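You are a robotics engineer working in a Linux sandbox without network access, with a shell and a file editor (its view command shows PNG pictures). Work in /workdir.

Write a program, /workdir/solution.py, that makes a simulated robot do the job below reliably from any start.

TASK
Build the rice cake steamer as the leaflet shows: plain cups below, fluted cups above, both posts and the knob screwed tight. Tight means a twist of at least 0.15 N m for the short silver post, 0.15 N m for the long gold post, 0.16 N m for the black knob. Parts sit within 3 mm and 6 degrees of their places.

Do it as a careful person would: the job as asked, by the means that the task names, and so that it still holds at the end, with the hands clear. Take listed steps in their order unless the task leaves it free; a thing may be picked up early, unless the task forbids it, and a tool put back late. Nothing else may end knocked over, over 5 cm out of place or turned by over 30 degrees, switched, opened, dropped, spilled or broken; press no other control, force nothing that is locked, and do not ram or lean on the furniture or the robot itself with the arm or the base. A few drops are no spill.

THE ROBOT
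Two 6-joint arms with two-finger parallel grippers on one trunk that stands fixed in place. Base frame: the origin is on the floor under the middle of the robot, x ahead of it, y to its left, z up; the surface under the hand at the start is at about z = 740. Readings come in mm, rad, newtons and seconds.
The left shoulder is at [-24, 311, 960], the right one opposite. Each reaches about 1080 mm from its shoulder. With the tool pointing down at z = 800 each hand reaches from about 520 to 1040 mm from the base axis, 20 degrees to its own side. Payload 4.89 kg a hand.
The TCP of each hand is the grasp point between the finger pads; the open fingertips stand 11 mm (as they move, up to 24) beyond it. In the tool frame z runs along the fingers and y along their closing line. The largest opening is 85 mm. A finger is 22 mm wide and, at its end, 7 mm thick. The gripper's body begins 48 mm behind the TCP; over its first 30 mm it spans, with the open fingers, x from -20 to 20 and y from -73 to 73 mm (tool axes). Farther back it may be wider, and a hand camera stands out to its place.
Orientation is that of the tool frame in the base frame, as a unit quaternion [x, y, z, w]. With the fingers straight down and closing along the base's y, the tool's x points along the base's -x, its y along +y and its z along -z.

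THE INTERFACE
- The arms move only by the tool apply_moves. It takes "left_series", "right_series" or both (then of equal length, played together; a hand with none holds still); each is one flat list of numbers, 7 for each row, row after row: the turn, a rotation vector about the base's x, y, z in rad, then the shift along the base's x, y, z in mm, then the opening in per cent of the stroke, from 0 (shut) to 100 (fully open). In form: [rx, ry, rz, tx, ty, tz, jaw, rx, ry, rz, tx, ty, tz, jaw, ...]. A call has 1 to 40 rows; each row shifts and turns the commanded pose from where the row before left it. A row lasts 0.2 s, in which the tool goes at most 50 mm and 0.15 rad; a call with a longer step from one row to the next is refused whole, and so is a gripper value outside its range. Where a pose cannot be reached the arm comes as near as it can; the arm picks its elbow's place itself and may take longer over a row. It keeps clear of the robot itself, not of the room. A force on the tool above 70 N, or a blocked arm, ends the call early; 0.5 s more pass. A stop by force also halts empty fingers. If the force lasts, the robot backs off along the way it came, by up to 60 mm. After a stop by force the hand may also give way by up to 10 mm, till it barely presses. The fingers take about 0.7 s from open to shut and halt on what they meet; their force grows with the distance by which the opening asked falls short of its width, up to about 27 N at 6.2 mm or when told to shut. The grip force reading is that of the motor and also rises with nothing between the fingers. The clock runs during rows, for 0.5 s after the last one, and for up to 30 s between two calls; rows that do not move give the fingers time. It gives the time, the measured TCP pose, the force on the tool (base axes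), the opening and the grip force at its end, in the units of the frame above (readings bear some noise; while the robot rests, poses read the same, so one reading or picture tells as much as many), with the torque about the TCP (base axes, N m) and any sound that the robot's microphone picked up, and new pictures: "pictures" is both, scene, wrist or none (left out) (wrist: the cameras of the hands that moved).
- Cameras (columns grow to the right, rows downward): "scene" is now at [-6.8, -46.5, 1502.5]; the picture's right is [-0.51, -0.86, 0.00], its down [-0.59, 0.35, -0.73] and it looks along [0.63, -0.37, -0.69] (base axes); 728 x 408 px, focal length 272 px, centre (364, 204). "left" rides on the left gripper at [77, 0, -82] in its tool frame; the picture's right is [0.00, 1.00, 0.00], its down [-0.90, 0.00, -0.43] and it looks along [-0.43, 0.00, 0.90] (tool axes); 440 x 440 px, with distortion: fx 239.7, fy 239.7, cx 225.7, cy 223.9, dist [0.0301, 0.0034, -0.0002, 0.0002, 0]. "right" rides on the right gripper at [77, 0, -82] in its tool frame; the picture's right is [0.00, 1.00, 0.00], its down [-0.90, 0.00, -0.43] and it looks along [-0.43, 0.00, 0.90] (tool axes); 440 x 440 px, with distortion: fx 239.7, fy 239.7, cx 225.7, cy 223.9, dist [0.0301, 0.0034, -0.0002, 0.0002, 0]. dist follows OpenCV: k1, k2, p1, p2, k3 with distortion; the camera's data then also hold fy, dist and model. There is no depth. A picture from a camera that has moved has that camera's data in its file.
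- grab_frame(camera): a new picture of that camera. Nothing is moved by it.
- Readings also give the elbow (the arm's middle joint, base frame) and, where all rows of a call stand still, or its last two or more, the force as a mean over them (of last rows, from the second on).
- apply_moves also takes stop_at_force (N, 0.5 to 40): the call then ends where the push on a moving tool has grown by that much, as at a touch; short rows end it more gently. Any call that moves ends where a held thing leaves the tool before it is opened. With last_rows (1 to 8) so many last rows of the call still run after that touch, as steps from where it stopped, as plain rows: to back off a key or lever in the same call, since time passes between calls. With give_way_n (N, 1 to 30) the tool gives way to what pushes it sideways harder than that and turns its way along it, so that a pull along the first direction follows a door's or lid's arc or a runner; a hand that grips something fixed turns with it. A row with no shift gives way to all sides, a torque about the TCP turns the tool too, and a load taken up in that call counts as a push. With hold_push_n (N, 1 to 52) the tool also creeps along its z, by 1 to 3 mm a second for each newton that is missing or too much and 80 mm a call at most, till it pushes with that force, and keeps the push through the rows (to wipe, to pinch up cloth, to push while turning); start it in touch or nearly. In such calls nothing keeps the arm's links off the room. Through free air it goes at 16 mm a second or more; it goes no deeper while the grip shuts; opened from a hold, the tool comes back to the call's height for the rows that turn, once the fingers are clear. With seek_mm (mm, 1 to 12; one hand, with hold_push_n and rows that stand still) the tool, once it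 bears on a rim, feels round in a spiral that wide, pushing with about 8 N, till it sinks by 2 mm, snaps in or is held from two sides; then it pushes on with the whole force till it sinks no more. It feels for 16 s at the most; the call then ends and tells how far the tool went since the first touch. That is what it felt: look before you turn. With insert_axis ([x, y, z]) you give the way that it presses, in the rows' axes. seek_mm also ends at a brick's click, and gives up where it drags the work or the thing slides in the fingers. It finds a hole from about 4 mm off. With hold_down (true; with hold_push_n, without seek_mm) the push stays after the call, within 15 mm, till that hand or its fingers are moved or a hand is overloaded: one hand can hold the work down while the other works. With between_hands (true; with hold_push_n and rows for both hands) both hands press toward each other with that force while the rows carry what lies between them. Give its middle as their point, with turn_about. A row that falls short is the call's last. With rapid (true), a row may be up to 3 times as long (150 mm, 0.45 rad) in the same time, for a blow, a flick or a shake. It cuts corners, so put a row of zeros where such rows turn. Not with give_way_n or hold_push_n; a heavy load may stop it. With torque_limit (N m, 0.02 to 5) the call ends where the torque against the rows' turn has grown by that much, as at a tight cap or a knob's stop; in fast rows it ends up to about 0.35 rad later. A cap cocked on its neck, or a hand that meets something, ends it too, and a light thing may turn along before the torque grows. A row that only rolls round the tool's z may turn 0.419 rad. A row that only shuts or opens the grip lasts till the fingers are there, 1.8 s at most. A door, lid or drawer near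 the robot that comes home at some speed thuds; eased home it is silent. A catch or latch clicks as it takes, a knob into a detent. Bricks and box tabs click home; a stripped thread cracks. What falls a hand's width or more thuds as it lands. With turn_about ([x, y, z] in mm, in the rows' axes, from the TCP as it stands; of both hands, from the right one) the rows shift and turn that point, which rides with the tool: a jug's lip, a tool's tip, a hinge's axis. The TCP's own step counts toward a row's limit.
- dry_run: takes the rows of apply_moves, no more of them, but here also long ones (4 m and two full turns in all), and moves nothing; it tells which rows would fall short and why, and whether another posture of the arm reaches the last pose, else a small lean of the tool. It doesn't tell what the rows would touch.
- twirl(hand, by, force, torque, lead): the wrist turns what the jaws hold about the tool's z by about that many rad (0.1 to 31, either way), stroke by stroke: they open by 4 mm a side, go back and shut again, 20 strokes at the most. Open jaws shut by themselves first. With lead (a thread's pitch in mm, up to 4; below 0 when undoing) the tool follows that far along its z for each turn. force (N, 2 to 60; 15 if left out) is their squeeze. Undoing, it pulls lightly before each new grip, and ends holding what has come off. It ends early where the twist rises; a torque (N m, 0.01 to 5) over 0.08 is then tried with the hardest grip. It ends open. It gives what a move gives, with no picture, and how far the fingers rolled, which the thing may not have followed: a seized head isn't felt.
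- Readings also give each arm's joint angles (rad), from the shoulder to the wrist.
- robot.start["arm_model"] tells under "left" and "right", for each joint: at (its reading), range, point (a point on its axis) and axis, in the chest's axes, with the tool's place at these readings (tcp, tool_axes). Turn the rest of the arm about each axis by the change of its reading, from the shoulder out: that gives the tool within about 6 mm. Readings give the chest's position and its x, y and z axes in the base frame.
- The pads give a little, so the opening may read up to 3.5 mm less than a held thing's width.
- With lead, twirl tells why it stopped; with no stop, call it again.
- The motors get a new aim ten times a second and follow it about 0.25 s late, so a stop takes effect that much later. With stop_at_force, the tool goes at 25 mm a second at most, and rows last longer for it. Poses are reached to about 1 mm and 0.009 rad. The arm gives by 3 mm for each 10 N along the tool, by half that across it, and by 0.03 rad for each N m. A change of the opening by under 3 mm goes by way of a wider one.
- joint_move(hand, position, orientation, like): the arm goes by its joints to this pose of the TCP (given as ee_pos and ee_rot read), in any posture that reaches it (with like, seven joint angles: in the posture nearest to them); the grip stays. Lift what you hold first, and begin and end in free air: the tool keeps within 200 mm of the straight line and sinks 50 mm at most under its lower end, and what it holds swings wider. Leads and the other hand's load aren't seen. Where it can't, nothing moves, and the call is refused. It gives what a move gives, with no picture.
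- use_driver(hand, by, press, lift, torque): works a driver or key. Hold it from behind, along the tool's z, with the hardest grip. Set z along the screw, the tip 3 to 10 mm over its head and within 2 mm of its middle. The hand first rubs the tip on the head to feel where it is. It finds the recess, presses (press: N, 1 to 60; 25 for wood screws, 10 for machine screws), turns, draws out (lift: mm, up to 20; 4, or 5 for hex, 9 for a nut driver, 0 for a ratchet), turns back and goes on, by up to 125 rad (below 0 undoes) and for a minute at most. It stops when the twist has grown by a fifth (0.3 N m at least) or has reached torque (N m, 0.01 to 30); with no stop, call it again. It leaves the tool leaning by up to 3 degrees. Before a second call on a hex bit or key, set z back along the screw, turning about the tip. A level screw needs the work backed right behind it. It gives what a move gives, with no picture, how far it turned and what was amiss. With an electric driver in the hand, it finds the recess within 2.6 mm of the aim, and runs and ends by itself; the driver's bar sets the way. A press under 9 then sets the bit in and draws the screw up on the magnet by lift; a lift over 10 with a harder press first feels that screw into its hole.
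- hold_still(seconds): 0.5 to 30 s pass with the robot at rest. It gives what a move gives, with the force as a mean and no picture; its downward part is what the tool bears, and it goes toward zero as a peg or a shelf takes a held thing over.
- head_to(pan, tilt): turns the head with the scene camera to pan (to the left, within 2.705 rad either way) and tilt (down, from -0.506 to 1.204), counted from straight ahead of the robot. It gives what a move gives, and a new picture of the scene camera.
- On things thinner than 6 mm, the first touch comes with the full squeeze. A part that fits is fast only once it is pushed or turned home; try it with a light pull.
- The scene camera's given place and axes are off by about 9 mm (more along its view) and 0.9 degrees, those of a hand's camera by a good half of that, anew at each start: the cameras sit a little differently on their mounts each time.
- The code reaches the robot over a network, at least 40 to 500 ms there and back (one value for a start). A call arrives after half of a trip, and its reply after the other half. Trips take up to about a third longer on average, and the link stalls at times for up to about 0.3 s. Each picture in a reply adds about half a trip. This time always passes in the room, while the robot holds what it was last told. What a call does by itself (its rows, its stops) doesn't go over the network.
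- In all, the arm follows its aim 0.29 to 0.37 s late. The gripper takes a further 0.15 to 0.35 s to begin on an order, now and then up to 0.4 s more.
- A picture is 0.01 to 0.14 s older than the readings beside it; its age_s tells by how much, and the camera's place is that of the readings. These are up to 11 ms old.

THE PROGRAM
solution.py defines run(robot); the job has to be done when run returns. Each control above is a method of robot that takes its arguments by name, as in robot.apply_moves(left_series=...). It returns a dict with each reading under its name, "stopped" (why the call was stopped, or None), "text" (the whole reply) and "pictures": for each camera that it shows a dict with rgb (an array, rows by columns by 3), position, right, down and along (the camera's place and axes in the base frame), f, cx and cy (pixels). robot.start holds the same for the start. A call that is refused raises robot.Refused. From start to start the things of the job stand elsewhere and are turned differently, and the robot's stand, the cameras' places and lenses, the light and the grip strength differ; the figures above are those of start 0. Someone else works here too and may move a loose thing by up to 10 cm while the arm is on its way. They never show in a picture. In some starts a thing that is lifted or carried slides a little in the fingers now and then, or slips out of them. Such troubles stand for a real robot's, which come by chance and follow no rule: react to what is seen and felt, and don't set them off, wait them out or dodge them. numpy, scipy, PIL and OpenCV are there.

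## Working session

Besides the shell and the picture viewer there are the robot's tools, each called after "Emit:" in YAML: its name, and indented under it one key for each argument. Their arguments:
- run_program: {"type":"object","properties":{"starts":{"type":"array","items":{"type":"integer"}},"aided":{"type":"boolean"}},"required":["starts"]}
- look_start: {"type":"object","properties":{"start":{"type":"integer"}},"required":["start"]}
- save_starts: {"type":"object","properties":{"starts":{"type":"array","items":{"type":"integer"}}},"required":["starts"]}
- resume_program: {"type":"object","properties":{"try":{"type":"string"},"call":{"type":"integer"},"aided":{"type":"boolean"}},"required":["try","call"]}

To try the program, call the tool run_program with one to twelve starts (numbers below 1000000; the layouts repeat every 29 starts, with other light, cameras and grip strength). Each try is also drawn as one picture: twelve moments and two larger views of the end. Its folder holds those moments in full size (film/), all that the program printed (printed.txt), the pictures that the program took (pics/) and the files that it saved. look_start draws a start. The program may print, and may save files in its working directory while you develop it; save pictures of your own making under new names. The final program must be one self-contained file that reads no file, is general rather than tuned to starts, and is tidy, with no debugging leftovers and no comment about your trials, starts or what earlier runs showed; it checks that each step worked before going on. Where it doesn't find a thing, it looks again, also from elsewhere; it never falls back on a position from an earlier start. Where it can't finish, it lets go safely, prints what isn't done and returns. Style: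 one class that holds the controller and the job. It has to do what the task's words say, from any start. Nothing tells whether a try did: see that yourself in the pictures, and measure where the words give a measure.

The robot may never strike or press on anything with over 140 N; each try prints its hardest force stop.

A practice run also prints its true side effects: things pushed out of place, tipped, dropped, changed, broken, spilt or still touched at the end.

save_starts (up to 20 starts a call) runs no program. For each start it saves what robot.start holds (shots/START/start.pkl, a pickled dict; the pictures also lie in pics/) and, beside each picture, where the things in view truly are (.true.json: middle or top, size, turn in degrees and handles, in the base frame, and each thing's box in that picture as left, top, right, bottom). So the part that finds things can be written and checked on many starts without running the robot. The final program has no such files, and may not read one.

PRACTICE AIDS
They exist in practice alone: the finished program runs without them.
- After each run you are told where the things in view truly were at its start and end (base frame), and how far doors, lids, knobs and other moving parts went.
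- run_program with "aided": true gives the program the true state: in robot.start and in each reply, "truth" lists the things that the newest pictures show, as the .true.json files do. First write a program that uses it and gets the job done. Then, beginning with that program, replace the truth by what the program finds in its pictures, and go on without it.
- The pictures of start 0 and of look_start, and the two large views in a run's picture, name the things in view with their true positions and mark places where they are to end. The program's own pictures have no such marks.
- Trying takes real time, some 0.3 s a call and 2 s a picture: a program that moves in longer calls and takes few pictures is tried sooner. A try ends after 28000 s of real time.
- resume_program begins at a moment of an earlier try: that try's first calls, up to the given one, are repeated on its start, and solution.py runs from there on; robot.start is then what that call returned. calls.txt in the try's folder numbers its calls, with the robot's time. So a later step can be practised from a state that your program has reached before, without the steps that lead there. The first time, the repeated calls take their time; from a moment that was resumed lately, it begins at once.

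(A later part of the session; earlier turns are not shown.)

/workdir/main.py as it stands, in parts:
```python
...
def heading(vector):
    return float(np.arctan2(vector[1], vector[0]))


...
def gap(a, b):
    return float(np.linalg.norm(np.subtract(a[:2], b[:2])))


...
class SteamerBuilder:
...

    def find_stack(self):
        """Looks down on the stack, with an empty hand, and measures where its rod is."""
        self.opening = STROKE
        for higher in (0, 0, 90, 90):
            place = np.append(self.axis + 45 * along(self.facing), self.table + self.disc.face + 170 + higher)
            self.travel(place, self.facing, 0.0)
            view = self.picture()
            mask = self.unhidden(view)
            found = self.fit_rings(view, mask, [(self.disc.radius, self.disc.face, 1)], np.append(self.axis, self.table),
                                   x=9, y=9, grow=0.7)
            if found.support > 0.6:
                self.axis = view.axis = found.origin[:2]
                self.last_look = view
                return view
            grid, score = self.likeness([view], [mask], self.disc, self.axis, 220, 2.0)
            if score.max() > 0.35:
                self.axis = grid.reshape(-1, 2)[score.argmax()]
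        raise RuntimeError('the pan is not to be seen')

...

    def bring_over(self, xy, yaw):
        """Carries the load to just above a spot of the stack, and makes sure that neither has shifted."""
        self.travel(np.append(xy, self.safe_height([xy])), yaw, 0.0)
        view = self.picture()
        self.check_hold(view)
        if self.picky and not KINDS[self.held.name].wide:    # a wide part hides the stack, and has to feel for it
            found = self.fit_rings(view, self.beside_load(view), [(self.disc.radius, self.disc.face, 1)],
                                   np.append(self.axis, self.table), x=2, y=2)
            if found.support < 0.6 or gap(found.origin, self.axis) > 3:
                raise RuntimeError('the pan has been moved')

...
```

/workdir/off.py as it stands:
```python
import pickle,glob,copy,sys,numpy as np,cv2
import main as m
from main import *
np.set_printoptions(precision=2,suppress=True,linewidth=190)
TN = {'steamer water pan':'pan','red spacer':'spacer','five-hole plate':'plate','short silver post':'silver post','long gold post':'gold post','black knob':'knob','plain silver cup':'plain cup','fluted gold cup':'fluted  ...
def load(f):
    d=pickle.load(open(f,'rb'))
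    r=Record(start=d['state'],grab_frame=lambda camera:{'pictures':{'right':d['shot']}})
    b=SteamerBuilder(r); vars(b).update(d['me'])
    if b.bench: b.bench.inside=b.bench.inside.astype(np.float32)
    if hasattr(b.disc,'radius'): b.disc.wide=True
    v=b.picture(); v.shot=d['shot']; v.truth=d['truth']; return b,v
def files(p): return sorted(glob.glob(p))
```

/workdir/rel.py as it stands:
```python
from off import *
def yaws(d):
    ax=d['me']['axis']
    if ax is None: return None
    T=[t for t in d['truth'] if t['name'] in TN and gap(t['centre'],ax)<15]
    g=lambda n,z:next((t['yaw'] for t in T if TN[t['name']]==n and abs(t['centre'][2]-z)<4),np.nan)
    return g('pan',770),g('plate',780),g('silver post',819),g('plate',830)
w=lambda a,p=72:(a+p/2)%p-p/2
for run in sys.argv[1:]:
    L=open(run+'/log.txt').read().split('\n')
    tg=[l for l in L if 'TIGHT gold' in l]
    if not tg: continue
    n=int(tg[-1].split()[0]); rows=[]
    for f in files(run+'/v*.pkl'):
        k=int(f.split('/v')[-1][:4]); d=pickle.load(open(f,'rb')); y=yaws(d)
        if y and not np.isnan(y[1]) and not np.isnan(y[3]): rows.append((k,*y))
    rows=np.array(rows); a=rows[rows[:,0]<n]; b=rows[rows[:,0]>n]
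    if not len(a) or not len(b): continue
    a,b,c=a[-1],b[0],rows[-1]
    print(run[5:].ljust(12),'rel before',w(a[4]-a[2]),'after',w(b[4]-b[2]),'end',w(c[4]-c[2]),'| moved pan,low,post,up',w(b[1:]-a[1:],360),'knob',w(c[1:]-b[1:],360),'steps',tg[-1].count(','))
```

```bash
cd /workdir && grep -h "fit check_hold" runs/033_*/log.txt | grep -E "plate|cover"; python verify.py runs/033_*; python rel.py runs/033_*
```

```text
134 fit check_hold 0.90 d 0.54 grow 0.00 plate tilt 0.46 true 0.18
411 fit check_hold 0.86 d 0.67 grow 0.00 plate tilt 0.30 true 0.03
658 fit check_hold 0.86 d 1.02 grow 0.00 cover tilt 0.22 true 0.99
149 fit check_hold 0.96 d 0.34 grow 0.00 plate tilt 0.26 true 0.03
432 fit check_hold 0.93 d 0.34 grow 0.00 plate tilt 0.59 true 0.67
715 fit check_hold 0.82 d 1.10 grow 0.00 cover tilt 0.25 true 0.08
152 fit check_hold 0.88 d 0.42 grow 0.00 plate tilt 1.88 true 1.75
537 fit check_hold 0.80 d 0.10 grow 0.00 plate tilt 1.47 true 0.25
833 fit check_hold 0.88 d 0.54 grow 0.00 cover tilt 0.70 true 0.07
033_start2 10 cups off<= 0.8 dz -2.0 0.0 tilt<= 8.0 pan(770,0)spac(760,0)plat(780,0)silv(819,0)plat(830,0)gold(874,0)cove(879,0)knob(910,0)
033_start21 10 cups off<= 1.0 dz -2.0 0.0 tilt<= 5.0 pan(770,0)spac(760,0)plat(780,0)silv(819,0)plat(830,0)gold(874,0)cove(879,0)knob(910,0)
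033_start9 10 cups off<= 1.1 dz -2.0 0.0 tilt<= 5.0 pan(770,0)spac(760,0)plat(780,0)silv(819,0)plat(830,0)gold(874,0)cove(879,0)knob(910,0)
033_start2   rel before 8.0 after 5.0 end 3.0 | moved pan,low,post,up [-2. -2. -3. -5.] knob [-1. -1. -3. -3.] steps 11
033_start21  rel before 7.0 after 5.0 end 2.0 | moved pan,low,post,up [-2. -2. -3. -4.] knob [-1. -2. -4. -5.] steps 8
033_start9   rel before 6.0 after 4.0 end 3.0 | moved pan,low,post,up [-2. -3. -3. -5.] knob [0. 1. 0. 0.] steps 10
```

```bash
cd /workdir && cat > tilts.py <<'E'
from off import *
for run in sys.argv[1:]:
    print('==',run); out=[]; last=None
    for f in files(run+'/v*.pkl'):
        d=pickle.load(open(f,'rb')); ax=d['me']['axis']
        if ax is None or not ('find_stack' in f or 'bring_over' in f or 'travel' in f or 'move' in f): continue
        T=[t for t in d['truth'] if t['name'] in TN and 'cup' in t['name'] and gap(t['centre'],ax)<75 and t['centre'][2]<835]
        if not T: continue
        s=''.join(c+','.join(str(t['tilt']) for t in sorted([t for t in T if t['name'][0]==c],key=lambda t:heading(np.subtract(t['centre'][:2],ax)))) for c in 'pf')
        if s!=last: out.append(f.split('/v')[-1][:9]+' '+s)
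        last=s
    print(' | '.join(out))
E
python tilts.py runs/033_*; python verify.py runs/032_* runs/031_* | cut -c1-60
```

```text
== runs/033_start2
0223_find p0f | 0241_find p1,0f | 0257_find p2,1,0f | 0273_find p2,1,0,0f | 0289_find p2,1,0,0,0f | 0306_find p0,0,0,0,0f | 0316_move p0,0,4,0,0f | 0352_move p0,0,5,7,1f | 0372_find p0,0,4,7,1f | 0382_move p0,0,5,7,1f | 0417_find p0,0,4,7,1f | 0465_find p0,0,4,6,1f | 0481_find p0,0,3,6,1f0 | 0497_find p0,0,3,6,1f1,0 | 0513_find p0,0,3,6,1f1,0,2 | 0522_brin p0,0,3,6,1f1,2 | 0529_find p0,0,3,6f1,0,2,1 | 0545_find p0,0,3,6f3,1,0,2,1 | 0562_find p0,0,3,6f0,0,0,0,1 | 0572_move p0,0,3,6,0f0,0,0,1 | 0585_find p0,0,3,6f0,0,0,0,1 | 0595_move p0,0,3,5f0,0,0,0,1 | 0627_move p0,0,3,5f0,0,0,0,8 | 0658_brin p0,0,3,5f0,0,0 | 0727_find p0,0,2,3f0,0,0
== runs/033_start21
0237_find p1f | 0252_find p0,1f | 0267_find p0,1,2f | 0276_brin p0,2f | 0282_find p1,0,1,2f | 0291_brin p1,0,2f | 0298_find p1,0,1,2,1f | 0315_find p0,0,0,0,0f | 0325_move p0,0,6,0,0f | 0378_move p0,0,6,0,7f | 0396_find p0,0,5,0,6f | 0524_find p0,0,4,0,5f | 0539_find p0,0,0,5f0 | 0555_find p0,0,0,5f1,0 | 0571_find p0,0,0,5f1,0,1 | 0580_brin p0,0,0,5f1,1 | 0587_find p0,0,0,5f1,0,1,1 | 0602_find p0,0,0,5f2,1,0,1,1 | 0619_find p0,0,0,5f2,0,1,0,0 | 0629_move p0,0,0,5f2,0,0 | 0642_find p0,0,0,5f2,0,1,0,0 | 0652_move p0,0,0,5f7,0,1,0,0 | 0684_move p0,0,0,5f7,0,1,0,1 | 0706_find p0,0,0,5f7,0,1,0,3 | 0715_brin p0,0,0,5f7,0,0 | 0785_find p0,0,0,4f5,0,0
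== runs/033_start9
0265_find p0f | 0281_find p0,0f | 0324_find p0,1f | 0340_find p0,1,0f | 0356_find p3,0,1,0f | 0372_find p3,0,1,0,1f | 0389_find p2,0,1,1,1f | 0430_move p2,0,1,14,1f | 0466_move p2,0,1,2,1f | 0492_find p2,0,1,3,1f | 0502_move p2,0,5,15,1f | 0528_find p2,0,4,14,1f | 0543_find p2,0,4,12,1f | 0628_find p2,0,3,9,1f | 0643_find p2,0,3,9,1f1 | 0661_find p2,0,3,9,1f1,1 | 0677_find p2,0,3,9,1f0,1,1 | 0686_brin p2,0,3,9,1f0,1 | 0692_find p2,0,3,9,1f2,0,1,1 | 0711_find p2,0,3,9f2,0,1,1,3 | 0728_find p2,0,3,9f0,1,1,1,2 | 0738_move p2,0,3,8f2,1,1,1,2 | 0770_move p2,0,3,8f1,1,1,1,3 | 0792_find p2,0,3,8f2,1,1,1,3 | 0802_move p2,0,2,7f2,0,1,0,3 | 0833_brin p2,0,2,7f2,0,1 | 0842_find p2,0,1,6f2,0,1 | 0903_find p1,0,1,5f1,0,1
032_start21 10 cups off<= 1.0 dz -2.0 0.0 tilt<= 1.0 pan(770
032_start3 10 cups off<= 0.9 dz -2.0 0.0 tilt<= 2.0 pan(770,
032_start35 10 cups off<= 0.9 dz -2.0 0.0 tilt<= 1.0 pan(770
032_start46 10 cups off<= 1.0 dz -2.0 0.0 tilt<= 1.0 pan(770
032_start48 10 cups off<= 1.2 dz -2.0 0.0 tilt<= 1.0 pan(770
032_start51 10 cups off<= 1.1 dz -2.0 0.0 tilt<= 1.0 pan(770
031_start32 10 cups off<= 1.2 dz -2.0 0.0 tilt<= 1.0 pan(770
031_start34 10 cups off<= 0.9 dz -2.0 0.0 tilt<= 2.0 pan(770
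031_start35 10 cups off<= 1.1 dz -2.0 0.0 tilt<= 1.0 pan(770
031_start36 10 cups off<= 0.8 dz -2.0 0.0 tilt<= 1.0 pan(770
031_start43 10 cups off<= 1.3 dz -2.0 0.0 tilt<= 1.0 pan(770
031_start44 10 cups off<= 1.0 dz -2.0 0.0 tilt<= 1.0 pan(770
031_start45 10 cups off<= 0.8 dz -2.0 0.0 tilt<= 1.0 pan(770
031_start46 10 cups off<= 0.7 dz -2.0 0.0 tilt<= 1.0 pan(770
031_start47 10 cups off<= 1.2 dz -2.0 0.0 tilt<= 1.0 pan(770
031_start48 10 cups off<= 0.9 dz -2.0 0.0 tilt<= 1.0 pan(770
031_start51 10 cups off<= 0.8 dz -2.0 0.0 tilt<= 1.0 pan(770
031_start53 10 cups off<= 1.2 dz -2.0 0.0 tilt<= 1.0 pan(770
```

```bash
cd /workdir && ls && wc -l main.py dev.py exp7.py && sed -n 1,420p main.py
```

```text
base.py
cal.py
circ.py
col.py
collect.py
crops.py
dev.py
drops.sh
exp1.py
exp2.py
exp3.py
exp4.py
exp5.py
exp6.py
exp7.py
hist.py
insp.pkl
insp.py
insp2.py
k.png
lay.py
main.py
main_v1.py
main_v2.py
main_v3.py
main_v4.py
main_v5.py
main_v6.py
main_v7.py
mont.py
mounts.pkl
off.py
ov.py
pics
rel.py
rng.sh
runs
short.sh
shots
show.py
solution.py
start0
t1.py
t2.py
tcal.py
tchart.py
tcups.py
tdet.py
tdisc.py
tfall.py
thand.py
theap.py
tilts.py
tsc.py
tsc2.py
tseat.py
twide.py
upk.py
verify.py
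vis.py
vt.py
 1458 main.py
   91 dev.py
   34 exp7.py
 1583 total
"""Builds the rice cake steamer with the right arm and its wrist camera.

Lengths are in mm, angles in rad. Heights of parts count from their own foot, heights in the
stack from the bench top.
"""
from types import SimpleNamespace as Record

import cv2
import numpy as np
from scipy.ndimage import distance_transform_edt, map_coordinates, maximum_filter
from scipy.optimize import least_squares
from scipy.spatial.transform import Rotation

# The robot.
SHOULDER = np.array([60.0, -420.0, 960.0])
LEFT_REST = np.array([450.0, 300.0, 1080.0])
LENS_PLACE = np.array([77.0, 0.0, -81.5])
LENS_AXES = Rotation.from_matrix([[0, -0.903, -0.4297], [1, 0, 0], [0, -0.4297, 0.903]]).as_matrix()
STROKE = 85.0
FULL_STRETCH = 800.0
ROLL_RANGE = 2.85
UP = np.array([0.0, 0.0, 1.0])
STILL = np.zeros(6)

# The part of the bench that is searched, and the spots (reach, bearing in degrees) looked at for it.
FIELD_CENTRE, FIELD_HALF = SHOULDER[:2] + [620, -40], 500
SURVEY = ((420, -40), (450, 0), (700, -35), (720, -8), (700, 20), (930, 10))
SURE = 0.8    # the likeness above which a part counts as recognised


def kind(colour, radius, face, top, foot=0.0, grasp=0.0, width=0.0, mouth=0.0, thread=0.0, facets=0):
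    """A sort of part: the radius and height of its widest face, its full height, the radius of its
    foot, the tool's height and opening when it is held, the height at which its bore begins, the
    length of its thread (one turn a mm) and the number of flats round it."""
    return Record(colour=colour, radius=radius, face=face, top=top, foot=foot, grasp=grasp, width=width,
                  mouth=mouth, thread=thread, facets=facets, wide=radius > 30)


KINDS = {
    'pan': kind('grey', 88, 28.6, 61),
    'cover': kind('grey', 81.2, 2.8, 38, grasp=49, width=24.5, mouth=23),
    'plate': kind('grey', 78.2, 3, 16, grasp=28.7, width=23),
    'plain cup': kind('grey', 22.5, 25, 25, foot=16, grasp=38, width=44),
    'fluted cup': kind('gold', 22.1, 25, 25, foot=16, grasp=38, width=43),
    'knob': kind('dark', 15, 18, 24, foot=8.5, grasp=29, width=31, thread=6, facets=8),
    'gold post': kind('gold', 11, 44, 72, foot=10, grasp=40, width=21.5, thread=4, facets=12),
    'silver post': kind('bright', 11, 34, 63, foot=10, grasp=32, width=21.5, thread=4, facets=12),
    'spacer': kind('red', 10, 24, 24, foot=10, grasp=30, width=19),
}
LOOSE = [name for name in KINDS if name != 'pan']
BORE, STUD, KNOB_NECK = 3.5, 3.0, 7.0
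PITCH = 2 * np.pi / 5
HOLE_CIRCLE = 52.0
DOTS = np.array([r * np.exp(1j * PITCH * (k + 0.5)) for r in (24, 60, 69) for k in range(5)])
CUP_RIM = 12.5       # above the plate
PLATE_DRAG = 0.13    # tightening the gold post and the knob takes the upper plate along by this angle
TWIST = 0.23         # N m: what is asked, and a margin for the noise of the reading

# The leaflet: each part with the height at which its foot ends up.
STEPS = (('spacer', 8), ('plate', 32), ('silver post', 48), ('plain cup', 22.5), ('plate', 82),
         ('gold post', 98), ('fluted cup', 72.5), ('cover', 120), ('knob', 158))


def ramp(value, low, high):
    return np.clip((value - low) / (high - low), 0, 1)


def wrap(angle, period=2 * np.pi):
    return (angle + period / 2) % period - period / 2


def heading(vector):
    return float(np.arctan2(vector[1], vector[0]))


def along(angle):
    return np.array([np.cos(angle), np.sin(angle)])


def gap(a, b):
    return float(np.linalg.norm(np.subtract(a[:2], b[:2])))


def attitude(yaw, pitch):
    """Tool axes: fingers down, the camera looking towards yaw, the tips swung forward by pitch."""
    return Rotation.from_euler('ZY', [yaw, np.pi - pitch]).as_matrix()


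def stretch(place, yaw, pitch):
    """How far upper arm and forearm must span for this pose of the tool."""
    fingers = attitude(yaw, pitch)[:, 2]
    wrist = place - 242 * fingers - SHOULDER
    swing = heading(wrist) - np.arcsin(min(1.0, 127 / np.hypot(*wrist[:2])))
    across = np.append(along(swing + np.pi / 2), 0)
    link = np.cross(fingers, across)
    return np.linalg.norm(wrist - 127 * across - 100 * link / np.linalg.norm(link))


def within_reach(place, yaw, pitch):
    """The place itself, or the nearest one towards the shoulder that the arm can reach."""
    inward = np.append(along(heading(SHOULDER - place)), 0)
    for _ in range(2):
        place = place + inward * max(0.0, stretch(place, yaw, pitch) - FULL_STRETCH - 4)
    return place


def tip_length(opening):
    return float(np.interp(opening, [30, 45, 85], [24, 22, 11]))


def hand_points(opening):
    """Points all over the gripper and its camera, in tool axes."""
    half, tip = opening / 2, tip_length(opening)
    sections = np.array([    # z, the half width in x, the inner and outer y
        (tip, 11, half, half + 8), (tip - 22, 12, half, half + 14), (tip - 44, 18, half, half + 28),
        (-50, 20, 0, half / 2 + 50), (-78, 20, 0, 73), (-88, 38, 0, 20), (-140, 42, 0, 30), (-200, 42, 0, 30)])
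    sections = np.vstack([np.linspace(a, b, int((a[0] - b[0]) / 15) + 2) for a, b in zip(sections, sections[1:])])
    gripper = [(x, side * y, z) for z, depth, inner, outer in sections for x in (-depth, 0, depth)
               for y in np.linspace(inner, outer, int((outer - inner) / 15) + 2) for side in (-1, 1)]
    fittings = [(x, y, z) for x in (-56, 65, 82, 99) for y in (-25, -12, 0, 12, 25) for z in (-80, -95, -110, -125)]
    return np.array(gripper + fittings)


def annulus(inner, outer, step):
    n = int(outer / step) + 1
    r = np.hypot(*np.mgrid[-n:n + 1, -n:n + 1]) * step
    weights = ramp(r, outer + step / 2, outer - step / 2)
    return weights * ramp(r, inner - step / 2, inner + step / 2) if inner > 0 else weights


def local_mean(image, seen, weights, least=0.55):
    """The weighted mean of an image round each cell, over those cells that were seen."""
    weights = (weights / weights.sum()).astype(np.float32)
    total, cover = (cv2.filter2D(layer, -1, weights, borderType=cv2.BORDER_CONSTANT) for layer in (image, seen))
    return total / np.maximum(cover, least)


def circle(radius, height, count=72):
    return np.c_[radius * along(np.arange(count) * 2 * np.pi / count).T, np.full(count, height)]


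def tilted(tilts):
    """The axes of things that are tilted by rotation vectors given by their x and y."""
    return Rotation.from_rotvec(np.insert(tilts, 2, 0, axis=-1)).as_matrix()


def level_grid(centre, height, half, step):
    ticks = np.arange(-half, half + step / 2, step)
    x, y = np.meshgrid(centre[0] + ticks, centre[1] + ticks)
    return np.stack([x, y, np.full_like(x, height)], -1)


def field_cells(points):
    """The rows and columns of points in the map of the bench."""
    return np.moveaxis(points[..., 1::-1] - FIELD_CENTRE[::-1] + FIELD_HALF, -1, 0) / 4


def lying_pose(shape):
    """For a part on its side: the slope of its axis, and how far along the axis and how high
    above the bench it is gripped."""
    if shape.radius < 20:
        return 0.0, max(14.0, shape.face / 2), shape.radius
    slope = np.arctan2(shape.radius - shape.foot, shape.face)
    return slope, shape.face, shape.radius * np.cos(slope)


def lying_outline(shape, direction, step):
    """The outline from above of a part on its side, as a picture centred on where it is gripped."""
    slope, middle, _ = lying_pose(shape)
    axes = Rotation.from_euler('ZY', [direction, np.pi / 2 - slope]).as_matrix()
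    pieces = [(circle(shape.foot, 0), circle(shape.radius, shape.face)),
              (circle(STUD, shape.face), circle(STUD, shape.top))]
    if shape is KINDS['knob']:
        pieces = [(circle(shape.foot, 0), circle(shape.foot, KNOB_NECK)),
                  (circle(shape.radius, KNOB_NECK), circle(shape.radius, shape.top))]
    n = int((max(shape.top - middle, 30) + 10) / step)
    outline = np.zeros((2 * n + 1, 2 * n + 1), np.uint8)
    for piece in pieces:
        corners = ((np.vstack(piece) - middle * UP) @ axes.T)[:, :2] / step + n
        cv2.fillConvexPoly(outline, cv2.convexHull(np.round(16 * corners).astype(np.int32)), 1, shift=4)
    return outline


def between_pads(shape, direction, yaw, ahead):
    """What upright fingers meet of a lying part, some way ahead of its middle: where, and how wide."""
    outline = lying_outline(shape, direction - yaw, 1.0)
    n = len(outline) // 2
    across = np.flatnonzero(outline[:, n + ahead - 11:n + ahead + 12].any(1)) - n
    return ahead * along(yaw) + across.mean() * along(yaw + np.pi / 2), len(across) - 1


def resting_ways(name, step):
    """How a small part may come to rest when it is dropped: the way, the height of its outline
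    from above, and that outline for each direction of its top."""
    def disc(radius):
        return {0.0: np.pad(annulus(0, radius, step) > 0.5, int(8 / step)).astype(np.uint8)}

    shape = KINDS[name]
    directions = np.radians(np.arange(0, 360, 6 * step))
    yield 'lying', lying_pose(shape)[2], {angle: lying_outline(shape, angle, step) for angle in directions}
    if name == 'knob':
        yield 'upturned', shape.face, disc(shape.radius + 1)
    if 'cup' in name:
        yield 'upturned', shape.top, disc(shape.foot + 2)    # its wall mirrors the bench
        yield 'heaped', shape.top + 6, disc(shape.radius)
        yield 'heaped', shape.top + 20, disc(shape.radius)


class SteamerBuilder:
    """The controller of the arm and the job that it does.

    A step that goes wrong but can be tried again raises RuntimeError; a part that is not to be
    had raises LookupError.
    """

    def __init__(self, robot):
        self.robot = robot
        self.state = robot.start
        self.opening = STROKE
        self.aim = self.tcp               # where the tool is commanded to be
        self.doubt = np.ones(3)           # the variance of that, in units of the arm's own scatter
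        self.mount = np.zeros(6)          # how the camera is off its drawing: shift and turn
        self.green = [-0.4, -0.2, 4.3]    # the bench's colour as this camera shows it
        self.table = 740.0
        self.bench = None                 # for a grid of spots, the distances to its edge and to foreign things
        self.parts = []                   # the loose parts that stand on the bench
        self.misses = []                  # the parts that were tried for in vain
        self.blocked = []                 # the grasps at which the fingers met something on their way down
        self.held = None
        self.lost = None                  # the kind of the part that has just been dropped
        self.picky = True                 # whether a part that sits oddly in the fingers is taken anew
        self.axis = None                  # where the pan's rod stands
        self.facing = 0.0
        self.rod_top = KINDS['pan'].top
        self.disc = kind('grey', KINDS['pan'].radius, KINDS['pan'].face, 0)
        self.last_look = None             # the stack as it was before the present part was fetched
        self.tiers = []                   # the heights of the plates on the rod
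        self.holes = 0.0                  # the direction of the top plate's first hole
        self.holes_below = 0.0            # and that of the plate under it
        self.hub = 0.0                    # the yaw at which the fingers lie flat on the top plate's hub
        self.filled = set()               # the holes of the top plate that have their cup

    # ------------------------------------------------------------------ motion

    @property
    def tcp(self):
        return np.array(self.state['right_ee_pos'], float)

    @property
    def axes(self):
        return Rotation.from_quat(self.state['right_ee_rot']).as_matrix()

    @property
    def angles(self):
        """Yaw, unwrapped by the joints, and pitch of the tool."""
        axes, joints = self.axes, self.state['right_joint angles']
        rough = joints[0] - joints[6]
        yaw = rough + wrap(heading(axes[:, 1]) - np.pi / 2 - rough)
        return yaw, float(np.arctan2(axes[:2, 2] @ along(yaw), -axes[2, 2]))

    def follow(self, rows, options):
        """Keeps track of the commanded place, which stops and pushes change by unknown amounts."""
        way, stopped = np.sum(rows, 0)[3:], self.state['stopped']
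        self.aim = self.aim + way
        error = self.tcp - self.aim
        if 'hold_push_n' in options:
            error[2] -= 0.3 * self.state['right_wrist_force'][2]
        if stopped and 'stop_at_force' in options and 'line' in stopped:
            unit = way / np.linalg.norm(way)
            self.aim, self.doubt = self.aim + unit * (unit @ error), np.maximum(self.doubt, np.abs(unit))
        elif not stopped and 'hold_push_n' in options and 'seek_mm' not in options:
            self.aim[2], self.doubt[2] = self.aim[2] + error[2], 1.0
        elif stopped or 'seek_mm' in options or np.linalg.norm(error) > 7:
            self.aim, self.doubt = self.aim + error, np.ones(3)
        elif way.any():
            self.doubt = self.doubt / (1 + self.doubt)
            self.aim = self.aim + self.doubt * error

    def play(self, rows, **options):
        """Runs rows of turn and shift with the present opening; returns why they stopped, if so."""
        jaw = 100 * self.opening / STROKE
        for first in range(0, len(rows), 40):
            batch = rows[first:first + 40]
            self.state = self.robot.apply_moves(right_series=[float(v) for row in batch for v in (*row, jaw)], **options)
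            self.follow(batch, options)
            if self.held and self.opening == 0 and self.state['right_width'] < self.held.width - 8:
                self.lost, self.held = self.held.name, None
                raise RuntimeError(f'the {self.lost} slipped out of the fingers')
            if self.state['stopped']:
                break
        return self.state['stopped']

    def leg(self, start, end, across):
        """Poses (x, y, z, yaw, pitch) from one to the other, eased in and out and kept within reach.

        A leg across the bench stays low and rises only where things stand in the way.
        """
        poses = np.linspace(start, end, 50)
        if across:
            floor = self.safe_height(poses)
            floor = np.minimum(np.maximum.accumulate(floor), np.maximum.accumulate(floor[::-1])[::-1])
            dip = np.minimum(0, floor - np.linspace(floor[0], floor[-1], len(floor)))
            poses[1:-1, 2] = np.maximum(floor, poses[:, 2] + dip)[1:-1]
        for pose in poses[1:]:
            pose[:3] = within_reach(pose[:3], *pose[3:])
        steps = np.diff(poses, axis=0, prepend=poses[:1])
        rows = np.maximum(np.linalg.norm(steps[:, :3], axis=1) / 30, np.linalg.norm(steps[:, 3:], axis=1) / 0.085).cumsum()
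        marks = rows[-1] * (1 - np.cos(np.linspace(0, np.pi, max(3, int(rows[-1]) + 2))[1:])) / 2
        return list(np.transpose([np.interp(marks, rows, column) for column in poses.T]))

    def move(self, *goals, across=None):
        """Goes through poses given as (place, yaw, pitch); across is the index of a leg across the bench."""
        poses = [np.append(self.aim, self.angles)]
        for index, (place, yaw, pitch) in enumerate(goals):
            poses += self.leg(poses[-1], np.append(within_reach(place, yaw, pitch), [yaw, pitch]), index == across)
        frames = Rotation.from_matrix([self.axes] + [attitude(*pose[3:]) for pose in poses[1:]])
        rows = np.c_[(frames[1:] * frames[:-1].inv()).as_rotvec(), np.diff(poses, axis=0)[:, :3]]
        parts = int(np.linalg.norm(rows[0, :3]) / 0.12) + 1    # the first row also takes out any sideways lean
        if self.play([*[rows[0] / parts] * parts, *rows[1:], STILL]):
            raise RuntimeError(f'a move was stopped ({self.state["stopped"]})')
        if np.linalg.norm(self.tcp - poses[-1][:3]) > 10:
            raise RuntimeError('a move fell short')

    def shift(self, offset, step=25.0, **options):
        """Moves in a straight line without turning, by at most step a row."""
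        count = max(1, int(np.ceil(np.linalg.norm(offset) / step)))
        return self.play([[0, 0, 0, *np.divide(offset, count)]] * count + [STILL], **options)

    def roll(self, angle, step, rise=0.0, **options):
        """Turns about the vertical, by at most step a row."""
        count = max(1, int(np.ceil(abs(angle) / step)))
        return self.play([[0, 0, angle / count, 0, 0, rise / count]] * count, **options)

    def grip(self, opening):
        self.opening = opening
        self.play([STILL])
        return self.state['right_width']

    def safe_height(self, spots):
        """The heights of the tool at which it and its load clear everything round these spots."""
        spots, tallest = np.array(spots)[:, :2], KINDS['gold post'].top
        hang, span, lowest, things = 26.0, 100.0, tallest, []
        if self.held:
            radius, lowest = KINDS[self.held.name].radius, KINDS['plain cup'].top
            hang = max(hang, np.linalg.norm(self.held.foot) + radius * abs(np.sin(self.angles[1] - self.held.lean)))
            span = max(radius + 25, 45 + 100 * abs(np.sin(self.held.lean)))
            things = [(np.linalg.norm(spots - p.xy, axis=1) - KINDS[p.name].radius, KINDS[p.name].top) for p in self.parts]
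            things.append((self.from_foreign(spots), tallest))
        if self.axis is not None:
            things.append((np.linalg.norm(spots - self.axis, axis=1) - KINDS['pan'].radius, self.rod_top))
        tops = [np.full(len(spots), lowest)] + [top - 1.2 * np.maximum(0, distance - span) for distance, top in things]
        return self.table + np.max(tops, 0) + hang + 15

    def travel(self, place, yaw, pitch):
        """Goes to a pose: up, across the bench and down."""
        first, last = self.safe_height([self.aim, place])
        up = [(np.append(self.aim[:2], first), *self.angles)] if self.aim[2] < first - 3 else []
        over = [(np.append(place[:2], last), yaw, pitch)] if place[2] < last - 3 else []
        self.move(*up, *over, (place, yaw, pitch), across=len(up))

    # ------------------------------------------------------------------ the camera

    def picture(self):
        """A picture from the wrist, with its colours sorted relative to the green of the bench."""
        shot = self.robot.grab_frame(camera='right')['pictures']['right']
        view = Record(rgb=shot['rgb'].astype(np.float32), tcp=self.tcp, axes=self.axes,
                      focal=np.array([shot['f'], shot['fy']]), centre=np.array([shot['cx'], shot['cy']]),
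                      dist=np.array(shot['dist']), opening=self.state['right_width'])
        red, light, blue = np.moveaxis(np.log(cv2.GaussianBlur(view.rgb, (0, 0), 0.7) + 6), -1, 0)
        red, blue = red - light, blue - light
        green = (red + blue < -0.25) & (red < -0.05) & (blue > -0.6) & (light > np.log(35))
        if green.sum() > 8000:
            self.green = [np.median(channel[green]) for channel in (red, blue, light)]
        red, blue, light = (a - b for a, b in zip((red, blue, light), self.green))
        colours = {'red': ramp(red + blue, 0.6, 1.0), 'gold': ramp(-blue, 0.2, 0.5) * ramp(red, 0.15, 0.35)}
        grey = ramp(red + blue, 0.1, 0.25) * (1 - colours['red']) * ramp(-blue, 0.3, 0.1)
        view.colours = dict(colours, grey=grey, bright=grey * ramp(light, -0.1, 0.2),
                            dark=grey * ramp(light, 0.15, -0.1),
                            bench=ramp(red + blue, 0.25, 0.1) * ramp(red, 0.3, 0.15))
        return view

    def camera(self, view, mount=None):
        mount = self.mount if mount is None else mount
        return (view.tcp + view.axes @ (LENS_PLACE + mount[:3]),
                view.axes @ LENS_AXES @ Rotation.from_rotvec(mount[3:]).as_matrix())

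    def project(self, view, points, mount=None):
        place, axes = self.camera(view, mount)
        seen = (points - place) @ axes
        x, y = np.moveaxis(np.clip(seen[..., :2] / np.maximum(seen[..., 2:], 1), -2, 2), -1, 0)
        k1, k2, p1, p2, k3 = view.dist
        r = x * x + y * y
        scale = 1 + r * (k1 + r * (k2 + r * k3))
        return np.stack([x * scale + 2 * p1 * x * y + p2 * (r + 2 * x * x),
                         y * scale + 2 * p2 * x * y + p1 * (r + 2 * y * y)], -1) * view.focal + view.centre

    def blank(self, mask, view, points):
        cv2.fillConvexPoly(mask, cv2.convexHull(np.round(self.project(view, points)).astype(np.int32)), 0)

    def unhidden(self, view):
        """Which pixels the gripper leaves free."""
        mask = np.ones(view.rgb.shape[:2], np.float32)
        half, tip = view.opening / 2, tip_length(view.opening)
        pad = [(12, half - 0.5, tip + 1), (12, half + 10, tip + 1), (12, half - 0.5, tip - 40), (15, half + 20, tip - 36)]
        link = [(14, half, tip - 40), (20, half + 30, tip - 38), (22, 5, -70), (22, 76, -70)]
        body = [(40, 0, -60), (40, 45, -60), (40, 0, -70)]
        for piece in (pad, link, body):
            for side in (-1, 1):
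                corners = np.array([(front * x, side * y, z) for x, y, z in piece for front in (-1, 1)])
                self.blank(mask, view, view.tcp + corners @ view.axes.T)
        return mask

    def beside_load(self, view):
        """Which pixels neither the gripper nor its load hides."""
        mask = self.unhidden(view)
        if self.held:
            shape = KINDS[self.held.name]
            outline = np.vstack([circle(shape.radius + 3, -z) for z in (0, shape.face)]) + self.held.foot
            self.blank(mask, view, view.tcp + outline @ view.axes.T)
        return mask
```

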